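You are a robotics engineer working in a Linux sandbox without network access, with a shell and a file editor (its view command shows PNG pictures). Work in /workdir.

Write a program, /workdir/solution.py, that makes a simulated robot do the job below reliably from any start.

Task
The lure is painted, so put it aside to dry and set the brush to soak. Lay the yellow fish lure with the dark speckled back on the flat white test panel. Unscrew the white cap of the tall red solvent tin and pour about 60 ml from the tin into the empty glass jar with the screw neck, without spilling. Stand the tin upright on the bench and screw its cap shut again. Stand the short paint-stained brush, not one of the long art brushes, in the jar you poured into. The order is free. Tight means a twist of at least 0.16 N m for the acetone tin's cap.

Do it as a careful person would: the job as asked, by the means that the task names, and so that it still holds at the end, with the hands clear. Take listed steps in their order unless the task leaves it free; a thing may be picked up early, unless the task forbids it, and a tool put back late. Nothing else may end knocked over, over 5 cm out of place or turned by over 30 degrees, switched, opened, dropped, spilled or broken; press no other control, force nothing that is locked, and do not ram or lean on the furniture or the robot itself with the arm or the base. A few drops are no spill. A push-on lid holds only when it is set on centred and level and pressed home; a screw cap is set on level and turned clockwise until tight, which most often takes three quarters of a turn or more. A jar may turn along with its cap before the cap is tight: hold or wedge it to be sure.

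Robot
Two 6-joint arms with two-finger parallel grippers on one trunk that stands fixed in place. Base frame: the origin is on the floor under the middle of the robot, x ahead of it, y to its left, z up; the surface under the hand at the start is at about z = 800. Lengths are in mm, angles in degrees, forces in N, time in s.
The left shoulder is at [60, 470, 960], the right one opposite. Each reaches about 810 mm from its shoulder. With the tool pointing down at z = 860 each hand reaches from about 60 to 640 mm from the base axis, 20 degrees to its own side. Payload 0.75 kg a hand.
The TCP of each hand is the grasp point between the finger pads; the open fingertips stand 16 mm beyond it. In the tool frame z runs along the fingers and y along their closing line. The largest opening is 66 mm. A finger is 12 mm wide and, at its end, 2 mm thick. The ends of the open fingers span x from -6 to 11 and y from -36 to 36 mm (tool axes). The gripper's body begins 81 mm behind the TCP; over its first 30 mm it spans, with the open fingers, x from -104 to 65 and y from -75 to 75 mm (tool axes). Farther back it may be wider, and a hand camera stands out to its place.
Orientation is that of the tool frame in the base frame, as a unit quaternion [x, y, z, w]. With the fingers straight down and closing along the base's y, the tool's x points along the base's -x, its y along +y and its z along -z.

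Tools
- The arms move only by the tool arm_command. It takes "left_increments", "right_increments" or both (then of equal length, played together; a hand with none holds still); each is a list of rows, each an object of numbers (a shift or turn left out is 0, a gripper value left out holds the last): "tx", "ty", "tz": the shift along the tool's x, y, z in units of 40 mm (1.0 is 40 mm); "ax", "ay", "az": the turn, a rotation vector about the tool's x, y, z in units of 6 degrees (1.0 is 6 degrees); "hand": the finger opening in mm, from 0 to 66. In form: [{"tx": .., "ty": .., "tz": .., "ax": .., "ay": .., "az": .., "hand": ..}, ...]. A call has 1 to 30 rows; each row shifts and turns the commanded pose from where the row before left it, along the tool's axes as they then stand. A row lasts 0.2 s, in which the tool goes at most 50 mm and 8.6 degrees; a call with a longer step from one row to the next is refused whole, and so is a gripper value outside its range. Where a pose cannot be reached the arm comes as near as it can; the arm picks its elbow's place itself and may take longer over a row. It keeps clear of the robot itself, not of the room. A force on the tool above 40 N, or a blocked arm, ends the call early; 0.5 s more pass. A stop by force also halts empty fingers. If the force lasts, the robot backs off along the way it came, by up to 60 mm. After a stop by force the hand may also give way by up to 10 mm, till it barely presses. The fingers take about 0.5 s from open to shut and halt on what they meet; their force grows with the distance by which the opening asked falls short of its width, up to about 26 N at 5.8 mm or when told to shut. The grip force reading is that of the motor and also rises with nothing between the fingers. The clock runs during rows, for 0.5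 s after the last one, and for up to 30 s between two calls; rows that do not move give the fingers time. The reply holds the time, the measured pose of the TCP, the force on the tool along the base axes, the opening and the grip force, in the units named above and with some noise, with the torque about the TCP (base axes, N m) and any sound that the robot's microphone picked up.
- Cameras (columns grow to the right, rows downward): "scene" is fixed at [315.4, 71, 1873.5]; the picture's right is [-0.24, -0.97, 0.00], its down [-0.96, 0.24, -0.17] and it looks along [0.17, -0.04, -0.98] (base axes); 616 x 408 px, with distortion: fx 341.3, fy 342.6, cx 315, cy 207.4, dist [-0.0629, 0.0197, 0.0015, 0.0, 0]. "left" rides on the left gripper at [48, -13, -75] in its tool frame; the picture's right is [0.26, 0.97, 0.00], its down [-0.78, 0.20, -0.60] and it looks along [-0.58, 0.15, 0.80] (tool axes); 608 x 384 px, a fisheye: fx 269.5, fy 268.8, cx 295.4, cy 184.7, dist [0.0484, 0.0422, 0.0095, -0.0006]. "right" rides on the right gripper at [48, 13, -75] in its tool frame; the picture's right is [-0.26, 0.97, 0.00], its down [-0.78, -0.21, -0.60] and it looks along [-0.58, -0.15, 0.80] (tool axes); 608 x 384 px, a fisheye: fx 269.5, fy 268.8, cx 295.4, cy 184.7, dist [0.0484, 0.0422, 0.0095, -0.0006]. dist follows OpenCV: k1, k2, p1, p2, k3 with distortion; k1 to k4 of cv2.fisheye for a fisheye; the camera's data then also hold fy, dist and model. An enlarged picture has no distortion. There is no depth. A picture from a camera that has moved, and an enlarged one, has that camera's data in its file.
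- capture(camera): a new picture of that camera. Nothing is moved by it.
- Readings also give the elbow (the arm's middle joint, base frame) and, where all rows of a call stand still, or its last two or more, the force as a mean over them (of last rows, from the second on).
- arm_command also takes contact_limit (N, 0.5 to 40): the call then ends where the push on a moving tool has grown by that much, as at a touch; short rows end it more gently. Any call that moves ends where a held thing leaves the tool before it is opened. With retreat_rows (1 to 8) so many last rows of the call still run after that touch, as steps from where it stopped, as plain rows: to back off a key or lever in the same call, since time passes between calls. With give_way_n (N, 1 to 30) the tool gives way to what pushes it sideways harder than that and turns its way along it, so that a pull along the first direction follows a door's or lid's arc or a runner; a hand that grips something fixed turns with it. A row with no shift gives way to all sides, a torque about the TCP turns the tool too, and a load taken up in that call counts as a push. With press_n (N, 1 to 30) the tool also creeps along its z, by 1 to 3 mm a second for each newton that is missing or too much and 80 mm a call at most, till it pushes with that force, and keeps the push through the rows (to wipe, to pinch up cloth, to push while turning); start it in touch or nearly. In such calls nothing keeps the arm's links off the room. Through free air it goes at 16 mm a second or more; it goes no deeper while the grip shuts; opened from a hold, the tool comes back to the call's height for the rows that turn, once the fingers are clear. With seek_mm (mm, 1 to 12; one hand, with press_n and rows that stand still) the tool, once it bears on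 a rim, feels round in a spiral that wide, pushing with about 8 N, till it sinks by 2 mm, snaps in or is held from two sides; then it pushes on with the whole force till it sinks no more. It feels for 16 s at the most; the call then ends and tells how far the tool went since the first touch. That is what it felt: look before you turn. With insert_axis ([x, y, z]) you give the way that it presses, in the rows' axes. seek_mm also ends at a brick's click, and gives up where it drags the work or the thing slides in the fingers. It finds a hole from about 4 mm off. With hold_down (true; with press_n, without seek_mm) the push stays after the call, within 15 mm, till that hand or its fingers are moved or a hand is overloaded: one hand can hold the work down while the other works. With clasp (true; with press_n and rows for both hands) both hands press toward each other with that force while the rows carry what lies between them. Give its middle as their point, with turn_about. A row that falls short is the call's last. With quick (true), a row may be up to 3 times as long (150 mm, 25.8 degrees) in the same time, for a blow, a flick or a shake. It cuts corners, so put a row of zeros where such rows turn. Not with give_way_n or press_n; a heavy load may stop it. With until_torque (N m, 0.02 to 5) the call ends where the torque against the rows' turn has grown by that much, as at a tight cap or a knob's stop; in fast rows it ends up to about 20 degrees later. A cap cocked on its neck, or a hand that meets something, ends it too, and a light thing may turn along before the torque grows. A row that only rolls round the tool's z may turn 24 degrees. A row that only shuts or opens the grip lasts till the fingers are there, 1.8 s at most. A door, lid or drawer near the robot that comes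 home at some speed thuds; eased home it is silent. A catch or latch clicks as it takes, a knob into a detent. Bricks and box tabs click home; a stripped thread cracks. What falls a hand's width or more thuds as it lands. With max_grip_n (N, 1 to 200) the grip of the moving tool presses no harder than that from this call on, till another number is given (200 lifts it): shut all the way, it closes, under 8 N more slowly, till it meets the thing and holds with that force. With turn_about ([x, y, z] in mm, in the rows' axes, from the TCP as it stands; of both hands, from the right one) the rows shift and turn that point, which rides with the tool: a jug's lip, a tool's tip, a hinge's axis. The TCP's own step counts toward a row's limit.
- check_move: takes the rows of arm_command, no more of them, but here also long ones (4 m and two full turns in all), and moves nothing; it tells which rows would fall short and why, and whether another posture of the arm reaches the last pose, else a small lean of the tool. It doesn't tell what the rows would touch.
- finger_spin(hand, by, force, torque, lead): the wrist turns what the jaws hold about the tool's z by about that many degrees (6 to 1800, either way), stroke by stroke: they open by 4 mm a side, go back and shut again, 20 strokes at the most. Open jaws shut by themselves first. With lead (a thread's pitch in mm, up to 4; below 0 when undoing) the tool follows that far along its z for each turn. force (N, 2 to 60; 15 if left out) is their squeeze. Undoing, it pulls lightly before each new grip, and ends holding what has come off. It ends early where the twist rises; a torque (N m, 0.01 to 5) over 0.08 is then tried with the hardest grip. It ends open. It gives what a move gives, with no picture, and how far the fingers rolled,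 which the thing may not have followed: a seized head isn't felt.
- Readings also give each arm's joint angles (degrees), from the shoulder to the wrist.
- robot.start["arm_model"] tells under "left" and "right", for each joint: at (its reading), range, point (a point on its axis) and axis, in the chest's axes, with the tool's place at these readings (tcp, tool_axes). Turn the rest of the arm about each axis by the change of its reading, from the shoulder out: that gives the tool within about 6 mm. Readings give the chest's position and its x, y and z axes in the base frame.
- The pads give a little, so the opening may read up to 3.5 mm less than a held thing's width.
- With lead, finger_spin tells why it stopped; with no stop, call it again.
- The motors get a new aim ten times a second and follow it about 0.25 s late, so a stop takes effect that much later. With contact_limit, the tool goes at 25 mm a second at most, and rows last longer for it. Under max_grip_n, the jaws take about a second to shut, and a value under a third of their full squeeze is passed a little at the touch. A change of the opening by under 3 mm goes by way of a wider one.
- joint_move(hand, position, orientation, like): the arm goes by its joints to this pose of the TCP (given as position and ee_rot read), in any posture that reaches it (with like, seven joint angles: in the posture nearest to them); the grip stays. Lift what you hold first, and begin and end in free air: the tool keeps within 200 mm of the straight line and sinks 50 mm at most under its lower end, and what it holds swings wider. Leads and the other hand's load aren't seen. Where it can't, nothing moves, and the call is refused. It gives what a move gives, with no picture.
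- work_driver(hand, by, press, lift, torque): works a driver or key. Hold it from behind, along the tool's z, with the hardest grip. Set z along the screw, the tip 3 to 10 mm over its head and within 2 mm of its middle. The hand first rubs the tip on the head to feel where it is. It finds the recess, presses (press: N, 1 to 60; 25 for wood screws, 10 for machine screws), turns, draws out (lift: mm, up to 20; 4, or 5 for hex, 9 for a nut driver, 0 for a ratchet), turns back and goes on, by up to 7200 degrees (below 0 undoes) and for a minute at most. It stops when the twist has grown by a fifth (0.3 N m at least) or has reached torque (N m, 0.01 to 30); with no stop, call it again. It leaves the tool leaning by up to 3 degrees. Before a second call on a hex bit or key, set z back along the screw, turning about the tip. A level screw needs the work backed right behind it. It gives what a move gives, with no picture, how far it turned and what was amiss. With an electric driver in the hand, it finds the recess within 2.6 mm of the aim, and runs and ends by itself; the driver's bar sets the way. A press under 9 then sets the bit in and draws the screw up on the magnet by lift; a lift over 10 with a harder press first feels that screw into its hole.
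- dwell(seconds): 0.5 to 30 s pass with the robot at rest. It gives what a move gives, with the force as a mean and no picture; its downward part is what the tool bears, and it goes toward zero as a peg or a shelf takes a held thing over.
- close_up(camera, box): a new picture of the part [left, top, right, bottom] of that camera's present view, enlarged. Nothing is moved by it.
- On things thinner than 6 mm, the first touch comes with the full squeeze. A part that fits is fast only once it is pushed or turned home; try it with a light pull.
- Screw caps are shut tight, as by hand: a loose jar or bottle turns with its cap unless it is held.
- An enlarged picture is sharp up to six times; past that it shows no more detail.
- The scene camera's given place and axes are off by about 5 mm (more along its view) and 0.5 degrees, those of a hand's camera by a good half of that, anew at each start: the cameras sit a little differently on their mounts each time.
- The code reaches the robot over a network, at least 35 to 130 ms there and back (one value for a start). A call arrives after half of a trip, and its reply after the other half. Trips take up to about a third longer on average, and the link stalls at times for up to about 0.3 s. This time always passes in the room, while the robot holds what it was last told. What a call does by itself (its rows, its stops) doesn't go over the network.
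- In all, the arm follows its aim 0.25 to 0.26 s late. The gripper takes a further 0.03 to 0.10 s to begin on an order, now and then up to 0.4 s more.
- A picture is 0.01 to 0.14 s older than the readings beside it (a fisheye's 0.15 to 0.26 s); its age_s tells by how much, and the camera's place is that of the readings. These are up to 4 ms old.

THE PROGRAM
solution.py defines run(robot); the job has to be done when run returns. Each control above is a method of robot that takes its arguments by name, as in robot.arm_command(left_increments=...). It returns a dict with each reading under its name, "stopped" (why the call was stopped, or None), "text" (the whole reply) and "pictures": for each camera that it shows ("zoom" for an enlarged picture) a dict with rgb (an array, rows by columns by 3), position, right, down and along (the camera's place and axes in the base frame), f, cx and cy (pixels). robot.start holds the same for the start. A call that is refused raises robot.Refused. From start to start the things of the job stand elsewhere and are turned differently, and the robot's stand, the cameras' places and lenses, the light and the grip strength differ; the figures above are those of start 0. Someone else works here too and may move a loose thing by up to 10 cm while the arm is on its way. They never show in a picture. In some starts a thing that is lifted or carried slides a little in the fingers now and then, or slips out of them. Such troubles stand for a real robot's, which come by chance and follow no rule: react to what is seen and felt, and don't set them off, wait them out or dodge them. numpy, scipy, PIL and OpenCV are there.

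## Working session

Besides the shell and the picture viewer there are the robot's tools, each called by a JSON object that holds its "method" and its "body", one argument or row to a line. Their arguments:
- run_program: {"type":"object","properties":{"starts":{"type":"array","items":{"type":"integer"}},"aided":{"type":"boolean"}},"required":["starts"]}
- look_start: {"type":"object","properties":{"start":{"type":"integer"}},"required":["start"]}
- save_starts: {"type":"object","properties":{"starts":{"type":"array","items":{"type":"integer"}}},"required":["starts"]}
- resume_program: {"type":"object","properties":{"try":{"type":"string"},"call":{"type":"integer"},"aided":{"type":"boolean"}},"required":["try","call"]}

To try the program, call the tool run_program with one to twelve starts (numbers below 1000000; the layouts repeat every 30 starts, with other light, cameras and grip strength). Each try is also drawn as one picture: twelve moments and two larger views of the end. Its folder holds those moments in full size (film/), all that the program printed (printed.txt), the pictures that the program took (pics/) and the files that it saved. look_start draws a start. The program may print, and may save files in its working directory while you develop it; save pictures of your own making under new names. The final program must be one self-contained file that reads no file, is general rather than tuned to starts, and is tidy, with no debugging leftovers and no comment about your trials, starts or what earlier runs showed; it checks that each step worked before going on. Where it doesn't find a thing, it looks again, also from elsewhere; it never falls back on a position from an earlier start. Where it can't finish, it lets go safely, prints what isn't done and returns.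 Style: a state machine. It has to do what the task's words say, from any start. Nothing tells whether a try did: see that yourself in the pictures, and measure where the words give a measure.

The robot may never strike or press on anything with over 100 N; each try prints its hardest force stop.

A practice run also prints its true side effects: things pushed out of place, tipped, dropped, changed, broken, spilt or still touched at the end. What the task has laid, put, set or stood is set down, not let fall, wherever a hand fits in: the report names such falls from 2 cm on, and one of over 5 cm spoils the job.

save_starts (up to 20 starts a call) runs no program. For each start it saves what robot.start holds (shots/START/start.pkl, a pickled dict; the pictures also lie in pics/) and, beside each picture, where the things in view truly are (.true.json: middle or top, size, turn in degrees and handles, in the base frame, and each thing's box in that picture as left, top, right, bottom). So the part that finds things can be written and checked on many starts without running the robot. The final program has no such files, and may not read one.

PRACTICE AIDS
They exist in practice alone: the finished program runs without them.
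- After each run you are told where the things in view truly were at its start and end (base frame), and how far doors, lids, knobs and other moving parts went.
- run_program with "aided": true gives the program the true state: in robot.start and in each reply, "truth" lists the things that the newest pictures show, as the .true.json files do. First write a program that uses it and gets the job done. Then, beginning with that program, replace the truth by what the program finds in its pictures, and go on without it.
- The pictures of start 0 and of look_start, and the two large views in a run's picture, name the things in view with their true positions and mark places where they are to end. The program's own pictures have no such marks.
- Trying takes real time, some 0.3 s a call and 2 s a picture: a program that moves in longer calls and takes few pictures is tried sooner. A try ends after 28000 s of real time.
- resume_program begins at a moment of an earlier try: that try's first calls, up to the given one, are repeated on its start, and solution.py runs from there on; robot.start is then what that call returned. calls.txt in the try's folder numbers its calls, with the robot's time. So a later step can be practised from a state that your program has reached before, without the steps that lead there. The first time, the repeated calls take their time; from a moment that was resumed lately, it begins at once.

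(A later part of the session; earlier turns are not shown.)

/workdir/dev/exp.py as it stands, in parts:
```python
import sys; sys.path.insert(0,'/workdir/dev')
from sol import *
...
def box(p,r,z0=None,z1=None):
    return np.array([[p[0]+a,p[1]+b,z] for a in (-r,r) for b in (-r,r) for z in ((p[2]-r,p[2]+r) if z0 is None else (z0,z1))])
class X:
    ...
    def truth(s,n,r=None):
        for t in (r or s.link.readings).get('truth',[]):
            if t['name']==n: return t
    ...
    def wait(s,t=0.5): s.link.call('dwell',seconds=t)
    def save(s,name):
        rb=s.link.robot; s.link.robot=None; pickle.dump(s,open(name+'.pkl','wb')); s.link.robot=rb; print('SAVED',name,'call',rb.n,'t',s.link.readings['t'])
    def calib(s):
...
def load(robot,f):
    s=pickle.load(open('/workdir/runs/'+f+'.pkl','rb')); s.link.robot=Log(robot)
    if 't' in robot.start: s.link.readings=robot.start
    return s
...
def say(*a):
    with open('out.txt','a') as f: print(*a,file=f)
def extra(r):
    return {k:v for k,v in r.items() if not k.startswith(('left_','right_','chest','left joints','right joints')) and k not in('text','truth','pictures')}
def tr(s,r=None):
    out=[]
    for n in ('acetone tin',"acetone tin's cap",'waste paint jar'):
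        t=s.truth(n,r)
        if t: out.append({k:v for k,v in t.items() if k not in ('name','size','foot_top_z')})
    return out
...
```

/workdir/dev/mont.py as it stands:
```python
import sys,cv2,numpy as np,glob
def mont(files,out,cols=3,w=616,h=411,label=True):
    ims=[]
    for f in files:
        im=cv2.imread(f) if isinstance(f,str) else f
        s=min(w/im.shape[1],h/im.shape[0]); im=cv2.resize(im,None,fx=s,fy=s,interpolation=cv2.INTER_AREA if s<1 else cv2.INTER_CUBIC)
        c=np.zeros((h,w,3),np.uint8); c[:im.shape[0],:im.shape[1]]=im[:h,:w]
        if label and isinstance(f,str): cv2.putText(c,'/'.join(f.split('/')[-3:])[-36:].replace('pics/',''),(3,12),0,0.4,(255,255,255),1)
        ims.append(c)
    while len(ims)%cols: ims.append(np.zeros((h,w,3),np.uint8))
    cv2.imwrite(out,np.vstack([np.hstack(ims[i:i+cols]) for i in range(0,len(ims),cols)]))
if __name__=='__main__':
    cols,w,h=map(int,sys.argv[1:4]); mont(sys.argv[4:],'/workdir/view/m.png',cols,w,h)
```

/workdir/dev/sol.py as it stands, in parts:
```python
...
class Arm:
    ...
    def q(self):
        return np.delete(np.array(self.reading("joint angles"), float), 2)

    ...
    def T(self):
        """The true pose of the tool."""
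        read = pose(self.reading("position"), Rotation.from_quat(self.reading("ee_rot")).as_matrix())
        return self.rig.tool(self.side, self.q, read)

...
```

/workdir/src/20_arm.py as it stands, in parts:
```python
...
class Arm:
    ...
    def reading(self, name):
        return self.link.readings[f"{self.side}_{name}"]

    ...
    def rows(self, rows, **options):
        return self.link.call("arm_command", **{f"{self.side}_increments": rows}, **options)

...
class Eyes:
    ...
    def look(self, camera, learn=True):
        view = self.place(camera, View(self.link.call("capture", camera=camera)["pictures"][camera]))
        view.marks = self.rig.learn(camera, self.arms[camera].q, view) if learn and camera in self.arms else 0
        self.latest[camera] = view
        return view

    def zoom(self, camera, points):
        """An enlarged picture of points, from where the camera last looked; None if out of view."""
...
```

```bash
cd /workdir && cut -c1-600 runs/011*/out.txt
```

```text
down [ 370.   132.1 1016.2] 157.2 29.1 [0.8, -2.0, -6.1] 0.04 [368.6 133.5 885.5] [([373.0, 134.0, 886.0], -12.0, 1), ([373.0, 134.0, 1017.0], -95.0, 4)] {'stopped': None, 't': 109.1}
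above [0 0 0] [370.1 132.3 999.3] 157.2 29.1 [7.3, -9.0, 6.9] -0.03 [368.6 133.8 885.5] [([373.0, 135.0, 886.0], -12.0, 1), ([373.0, 135.0, 1000.0], -95.0, 4)] {'stopped': None, 't': 110.9}
 press [370.2 132.1 988.6] 157.2 29.1 [6.3, -6.9, 6.1] -0.03 [368.7 133.9 885.5] [([373.0, 135.0, 886.0], -12.0, 1), ([374.0, 134.0, 989.0], -95.0, 4)] {'stopped': None, 't': 112.5}
 press [370.5 132.3 981.2] 157.2 29.1 [11.1, -11.8, 16.5] 0.0 [369.2 133.9 885.7] [([373.0, 135.0, 886.0], -12.0, 1), ([374.0, 134.0, 982.0], -95.0, 3)] {'stopped': None, 't': 114.0}
 press [370.5 132.3 981.2] 157.2 29.1 [9.6, -11.0, 15.6] -0.01 [369.1 134.1 885.7] [([373.0, 135.0, 886.0], -12.0, 0), ([374.0, 134.0, 982.0], -95.0, 3)] {'stopped': None, 't': 115.6}
 up [ 368.4  134.5 1008.8] 157.2 29.1 [-10.9, 11.0, -8.1] -0.01 [368.7 134.4 885.8] [([373.0, 135.0, 886.0], -12.0, 0), ([372.0, 137.0, 1010.0], -95.0, 4)] {'stopped': None, 't': 117.0}
above [3 0 0] [372.4 132.4 999.4] 157.0 29.1 [0.9, -1.1, 4.8] 0.06 [368.7 134.5 885.4] [([373.0, 135.0, 886.0], -12.0, 0), ([376.0, 135.0, 1000.0], -95.0, 3)] {'stopped': None, 't': 117.8}
 press [372.4 132.7 986. ] 156.9 29.1 [2.9, -3.2, 6.9] 0.02 [368.8 134.5 885.4] [([373.0, 135.0, 886.0], -12.0, 0), ([376.0, 135.0, 987.0], -95.0, 4)] {'stopped': None, 't': 119.4}
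 press [373.3 131.7 979.5] 156.9 29.1 [9.7, -9.3, 16.0] -0.01 [369.2 134.4 885.2] [([373.0, 135.0, 886.0], -12.0, 0), ([377.0, 133.0, 981.0], -95.0, 5)] {'stopped': None, 't': 120.9}
 press [373.1 131.7 979.4] 156.9 29.1 [8.0, -8.8, 15.6] 0.03 [369.1 134.5 885.2] [([373.0, 135.0, 886.0], -12.0, 0), ([377.0, 133.0, 981.0], -95.0, 5)] {'stopped': None, 't': 122.5}
 up [ 371.3  134.7 1005.7] 156.6 29.1 [-11.9, 10.4, -8.3] 0.07 [368.8 134.7 885.3] [([373.0, 135.0, 886.0], -12.0, 0), ([375.0, 136.0, 1007.0], -96.0, 6)] {'stopped': None, 't': 123.9}
above [ 0 -6  0] [369.1 128.8 999.1] 157.5 29.1 [15.1, -17.7, 2.8] 0.01 [369.  134.8 885.3] [([373.0, 136.0, 886.0], -12.0, 0), ([373.0, 130.0, 1000.0], -95.0, 5)] {'stopped': None, 't': 128.6}
 press [368.5 130.  988.8] 157.6 29.1 [15.0, -15.0, 4.9] -0.07 [369.  134.9 885.3] [([373.0, 136.0, 886.0], -12.0, 0), ([372.0, 132.0, 990.0], -95.0, 5)] {'stopped': None, 't': 130.1}
 press [368.2 130.1 987.9] 157.6 29.1 [11.9, -13.3, 11.2] -0.01 [369.2 134.8 885.2] [([373.0, 135.0, 886.0], -12.0, 0), ([372.0, 132.0, 989.0], -95.0, 4)] {'stopped': None, 't': 131.7}
 press [368.3 130.  987.9] 157.6 29.1 [12.6, -12.9, 11.4] -0.03 [369.4 134.8 885.4] [([373.0, 135.0, 886.0], -12.0, 0), ([372.0, 132.0, 989.0], -95.0, 4)] {'stopped': None, 't': 133.2}
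 seek [373.5 126.9 979.5] 157.5 29.1 [-3.0, 5.0, -1.3] 0.02 [370.2 134.5 885.3] [([374.0, 135.0, 886.0], -12.0, 1), ([377.0, 128.0, 981.0], -95.0, 7)] {'stopped': 'stopped in row 10 (left hand): it sank and bears again, or is held from two sides; the commanded pose is now the measured one', 't': 142.4, 'the left tool went since the first touch': [5.1, -3.1, -8.6], 'stopped in row 10 (left hand)': 'it sank and bears again, or is held from two sides; the commanded pose is now the measured one'}
t: 142.4
left_position: [376.7, 125.5, 980.8]
left_ee_rot: [0.827, -0.561, 0.015, 0.026]
left_contact_force: [-3.0, 5.0, -1.3]
left_mean force: [2.12, -2.83, 14.8]
left_moment: [-0.21, -0.21, 0.02]
left_grip_width: 29.1
left_finger_force: 32.5
left_joint angles: [46.3, 20.8, 0.0, 76.7, 2.6, 80.1, 157.5]
left_elbow: [171.9, 353.1, 1219.1]
right_position: [371.0, 135.1, 892.1]
right_ee_rot: [-0.376,
 up [ 372.1  128.7 1009. ] 157.5 29.1 [-4.1, 4.5, -8.4] 0.0 [370.  134.6 885.4] [([374.0, 135.0, 886.0], -12.0, 0), ([376.0, 130.0, 1010.0], -95.0, 8)] {'stopped': None, 't': 143.8}
above [0. 0. 0.] [ 370.6  133.9 1000.5] 157.1 29.1 [11.3, -12.3, 1.8] 0.07 [370.  134.6 885.4] [([374.0, 135.0, 886.0], -12.0, 0), ([374.0, 135.0, 1002.0], -95.0, 9)] {'stopped': None, 't': 144.6}
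 seek [372.8 133.8 969.5] 155.3 29.1 [-6.6, 5.4, -3.3] 0.01 [370.4 134.6 885.5] [([375.0, 135.0, 886.0], -12.0, 1), ([376.0, 136.0, 971.0], -96.0, 1)] {'stopped': 'stopped in row 10 (left hand): it sank and bears again, or is held from two sides; the commanded pose is now the measured one', 't': 152.3, 'the left tool went since the first touch': [2.8, -0.4, -12.3], 'stopped in row 10 (left hand)': 'it sank and bears again, or is held from two sides; the commanded pose is now the measured one'}
t: 152.3
left_position: [376.0, 132.4, 970.7]
left_ee_rot: [0.822, -0.569, 0.009, 0.034]
left_contact_force: [-6.6, 5.4, -3.3]
left_mean force: [8.38, -9.3, 11.52]
left_moment: [-0.05, -0.19, 0.01]
left_grip_width: 29.1
left_finger_force: 33.0
left_joint angles: [45.3, 20.4, 0.0, 79.2, 3.7, 78.7, 155.3]
left_elbow: [172.9, 355.9, 1219.7]
right_position: [371.2, 135.2, 892.3]
right_ee_rot: [-0.374,
on [370.9 131.4 968.3] 87.9 29.3 [-1.9, 2.2, 0.0] -0.07 [373.5 133.  885.4] [([378.0, 134.0, 886.0], -13.0, 0), ([378.0, 134.0, 970.0], -167.0, 0)] {'stopped': 'stopped in row 8 (left hand): the torque grew by the amount asked; the commanded pose is now the measured one', 't': 155.1, 'stopped in row 8 (left hand)': 'the torque grew by the amount asked; the commanded pose is now the measured one'}
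wait [370.9 131.4 968.3] 88.0 29.3 [3.2, -1.5, 2.4] -0.05 [373.6 133.  885.4] [([378.0, 134.0, 886.0], -13.0, 0), ([378.0, 134.0, 970.0], -167.0, 0)] {'stopped': None, 't': 156.2}
open [370.8 131.6 968.4] 88.0 50.3 [-1.9, 2.6, -2.4] -0.01 [373.6 133.  885.4] [([378.0, 134.0, 886.0], -13.0, 0), ([378.0, 134.0, 970.0], -167.0, 0)] {'stopped': None, 't': 157.8}
```

```bash
cd /workdir && tail -8 runs/011_start17/calls.txt; ls runs/011_start17/pics; cat > solution.py <<'E'
import sys; sys.path.insert(0,'/workdir/dev')
from exp import *
def run(robot):
    s=load(robot,'011_start17/e'); L,R=s.L,s.R
    def roll(by,step=20,**k):
        n=int(np.ceil(abs(by)/step)); r=L.rows([{'az':by/n/6}]*n,**k); return r
    def rep(n): say(n,L.T[:3,3],L.q[3:],L.width,L.reading('contact_force'),L.reading('moment'),R.T[:3,3],R.reading('moment')[2],[(t['centre'],t['yaw'],t['tilt']) for t in tr(s)[:2]],extra(s.link.readings))
    s.eyes.look('left')
    L.rows([{'tz':.25}]); rep('down')
    for i in range(15):
        r=roll(20,10); rep('on')
        if abs(L.reading('moment')[2])>.45: break
    s.eyes.look('left')
E
```

```text
116 142.4 s arm_command
117 143.8 s arm_command
118 144.6 s joint_move
119 152.3 s arm_command
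120 155.1 s arm_command
121 156.2 s dwell
122 157.8 s arm_command
123 157.8 s capture
151_left.json
151_left.png
```

{"method": "resume_program", "body": {
  "try": "011_start17",
  "call": 119,
  "aided": true
}}

```text
start 17: the program ran to its end; ended at 159 s after 9 calls; force stops 0; side effects: acetone is still touched; acetone/cap is still touched; picture: runs/012_start17/film.png
truly, at the start (base frame, mm): yellow zander lure middle [511.0, 289.0, 810.0], turned -95.0 degrees; white test panel middle [676.0, 282.0, 802.0], turned -21.0 degrees; acetone tin middle [373.0, 134.0, 886.0], turned -12.0 degrees; waste paint jar middle [431.0, -133.0, 850.0], turned -85.0 degrees; painting bench top top [745.0, 300.0, 800.0], turned -90.0 degrees; stained paint brush middle [391.0, -34.0, 803.0], turned -33.0 degrees; acetone tin's cap middle [373.0, 134.0, 965.0], turned -12.0 degrees; china pot of red paint middle [590.0, -40.0, 815.0], turned -90.0 degrees; plastic mixing cup middle [585.0, 65.0, 821.0], turned -90.0 degrees
truly, at the end (base frame, mm): yellow zander lure middle [511.0, 289.0, 810.0], turned -95.0 degrees; white test panel middle [676.0, 282.0, 802.0], turned -21.0 degrees; acetone tin middle [382.0, 132.0, 886.0], turned -14.0 degrees; waste paint jar middle [431.0, -133.0, 850.0], turned -85.0 degrees; painting bench top top [745.0, 300.0, 800.0], turned -90.0 degrees; stained paint brush middle [391.0, -34.0, 803.0], turned -33.0 degrees; acetone tin's cap middle [383.0, 132.0, 969.0], turned 126.0 degrees; plastic mixing cup middle [585.0, 65.0, 821.0], turned -90.0 degrees; plastic mixing cup middle [630.0, 120.0, 821.0], turned -90.0 degrees; china pot of red paint middle [590.0, -40.0, 815.0], turned -90.0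 degrees; plastic mixing cup middle [650.0, 40.0, 821.0], turned -90.0 degrees; clean stirring stick middle [675.0, -80.0, 801.0], turned -94.0 degrees; clean stirring stick middle [691.0, -82.0, 801.0], turned -91.0 degrees; clean stirring stick middle [707.0, -84.0, 801.0], turned -88.0 degrees; clean stirring stick middle [723.0, -86.0, 801.0], turned -85.0 degrees
```

```bash
cd /workdir && cut -c1-600 runs/012*/out.txt; python3 dev/mont.py 3 608 384 runs/011_start17/pics/*.png runs/012_start17/pics/*.png
```

```text
down [373.9 132.8 969.4] [  3.7  77.4 155.3] 29.1 [8.8, -8.3, 16.5] [0.31, 0.49, -0.08] [371.4 134.1 885.6] 0.04 [([375.0, 135.0, 886.0], -12.0, 1), ([377.0, 134.0, 971.0], -96.0, 1)] {'stopped': None, 't': 153.5}
on [373.4 131.8 969. ] [  4.   77.2 135.8] 29.1 [5.6, -5.9, 13.9] [0.44, 0.62, -0.01] [372.5 133.4 885.6] -0.03 [([377.0, 134.0, 886.0], -12.0, 1), ([377.0, 134.0, 970.0], -115.0, 0)] {'stopped': None, 't': 154.5}
on [372.5 131.6 968.5] [  4.1  77.1 116.2] 29.3 [8.6, -9.0, 17.5] [0.47, 0.69, 0.02] [372.6 133.3 885.5] -0.09 [([377.0, 134.0, 886.0], -12.0, 0), ([377.0, 134.0, 970.0], -135.0, 0)] {'stopped': None, 't': 155.4}
on [372.  131.9 968.3] [ 4.1 77.2 97. ] 29.3 [5.0, -4.7, 12.6] [0.41, 0.82, 0.25] [373.4 133.  885.5] -0.27 [([378.0, 134.0, 886.0], -12.0, 0), ([377.0, 134.0, 970.0], -154.0, 1)] {'stopped': None, 't': 156.4}
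on [370.5 131.6 968.4] [ 4.2 77.5 76.6] 29.5 [2.5, -3.3, 13.0] [0.58, 0.64, 0.22] [374.2 132.4 885.1] -0.07 [([378.0, 134.0, 886.0], -13.0, 0), ([378.0, 134.0, 970.0], -178.0, 0)] {'stopped': None, 't': 157.4}
on [369.9 132.2 968.2] [ 3.9 77.7 56.2] 28.9 [-3.4, 0.6, 12.9] [0.7, 0.34, 0.08] [375.1 132.3 885.3] 0.12 [([379.0, 133.0, 886.0], -13.0, 0), ([380.0, 133.0, 969.0], 156.0, 0)] {'stopped': None, 't': 158.3}
on [370.4 133.3 968.5] [ 3.6 77.8 38. ] 27.5 [0.6, -2.0, 16.5] [1.12, 0.82, 0.61] [378.5 130.7 885.5] -0.27 [([382.0, 132.0, 886.0], -14.0, 1), ([383.0, 132.0, 969.0], 126.0, 1)] {'stopped': None, 't': 159.4}
```

View /workdir/view/m.png

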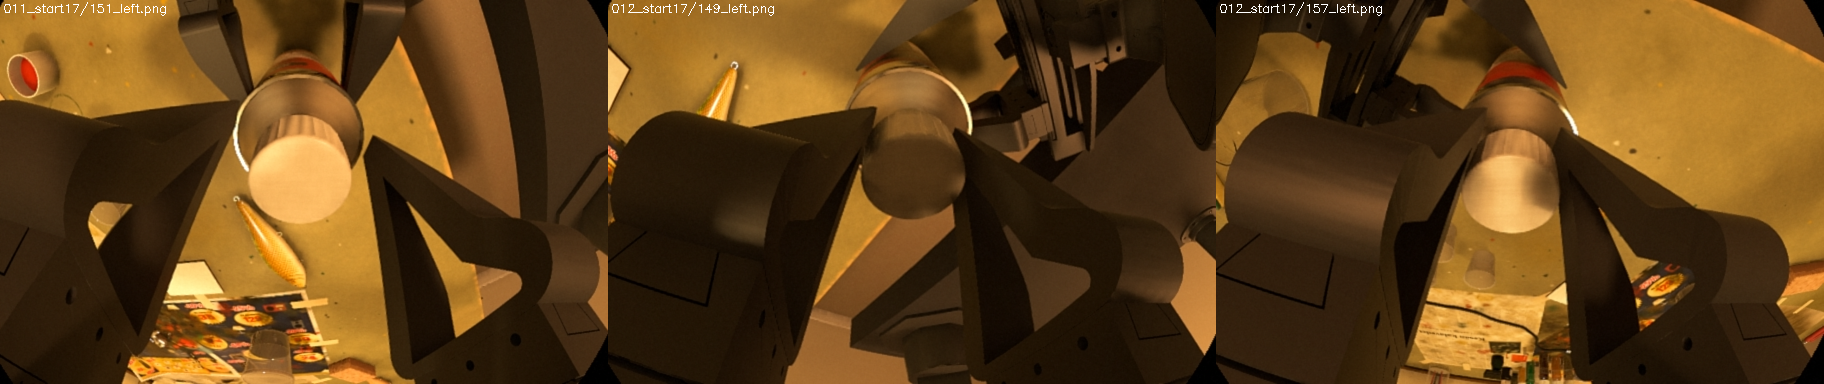

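```bash
cd /workdir && ls runs/012_start17/film; python3 -c "
from PIL import Image
print(Image.open('runs/012_start17/film.png').size)"
```

```text
00_107s.png
01_114s.png
02_114s.png
03_121s.png
04_121s.png
05_128s.png
06_128s.png
07_142s.png
08_142s.png
09_152s.png
10_152s.png
11_159s.png
(1280, 1000)
```

View /workdir/runs/012_start17/film.png

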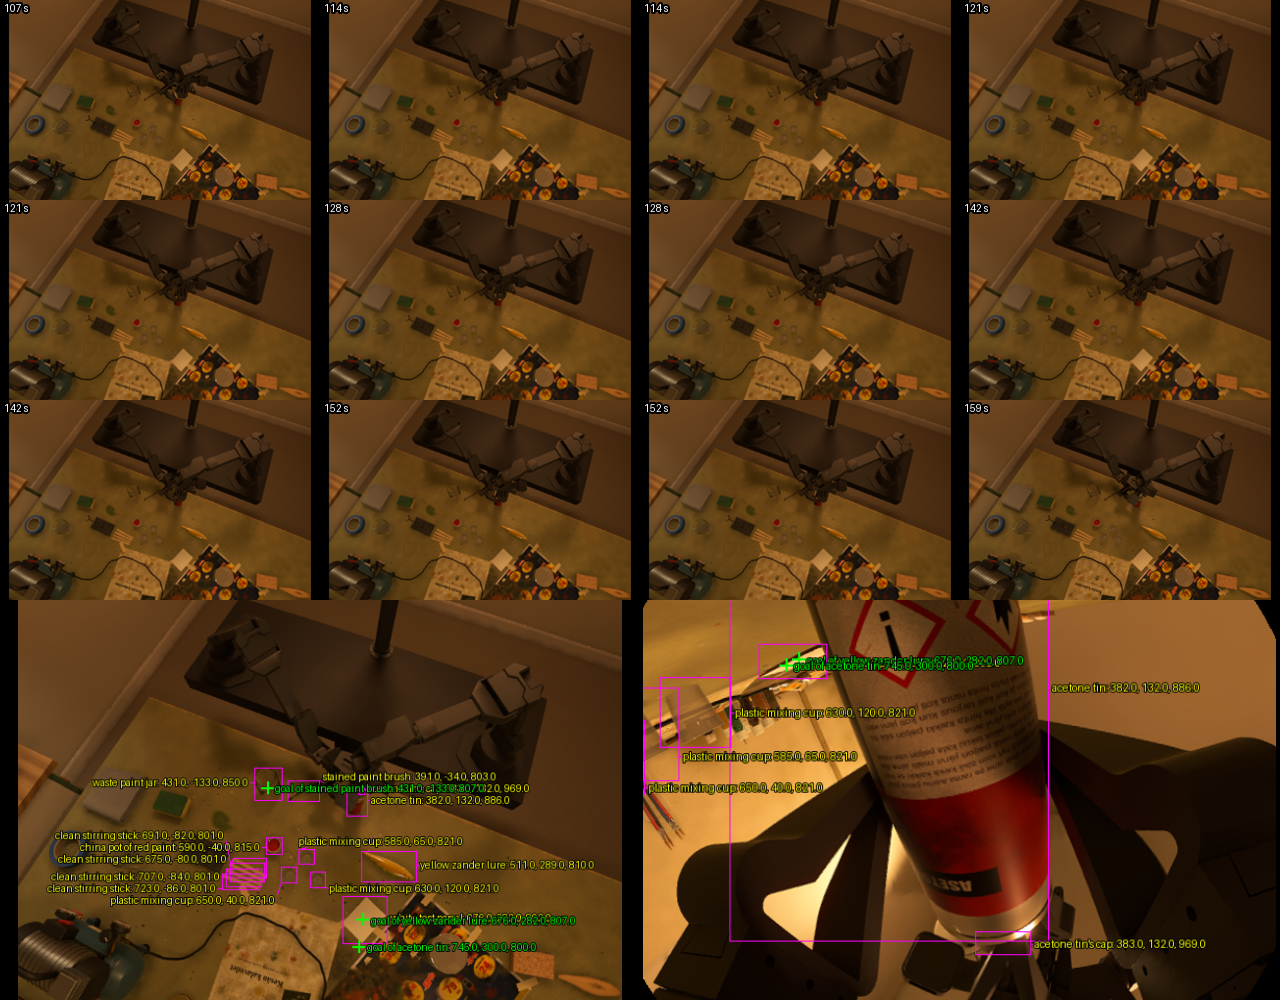

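```bash
cd /workdir
cat > solution.py <<'E'
import sys; sys.path.insert(0,'/workdir/dev')
import exp
from exp import *
exp.print=say
def run(robot):
    s=X(robot); s.calib(); s.wait(); s.eyes.look('scene'); s.wait()
    for n,r in (('yellow zander lure',110),('white test panel',90),("acetone tin's cap",60),('waste paint jar',70),('stained paint brush',80)):
        t=s.truth(n)
        if t: s.eyes.zoom('scene',box(t['centre'],r,t['centre'][2],t['centre'][2]))
    s.save('a')
E
```

```text
(no output)
```

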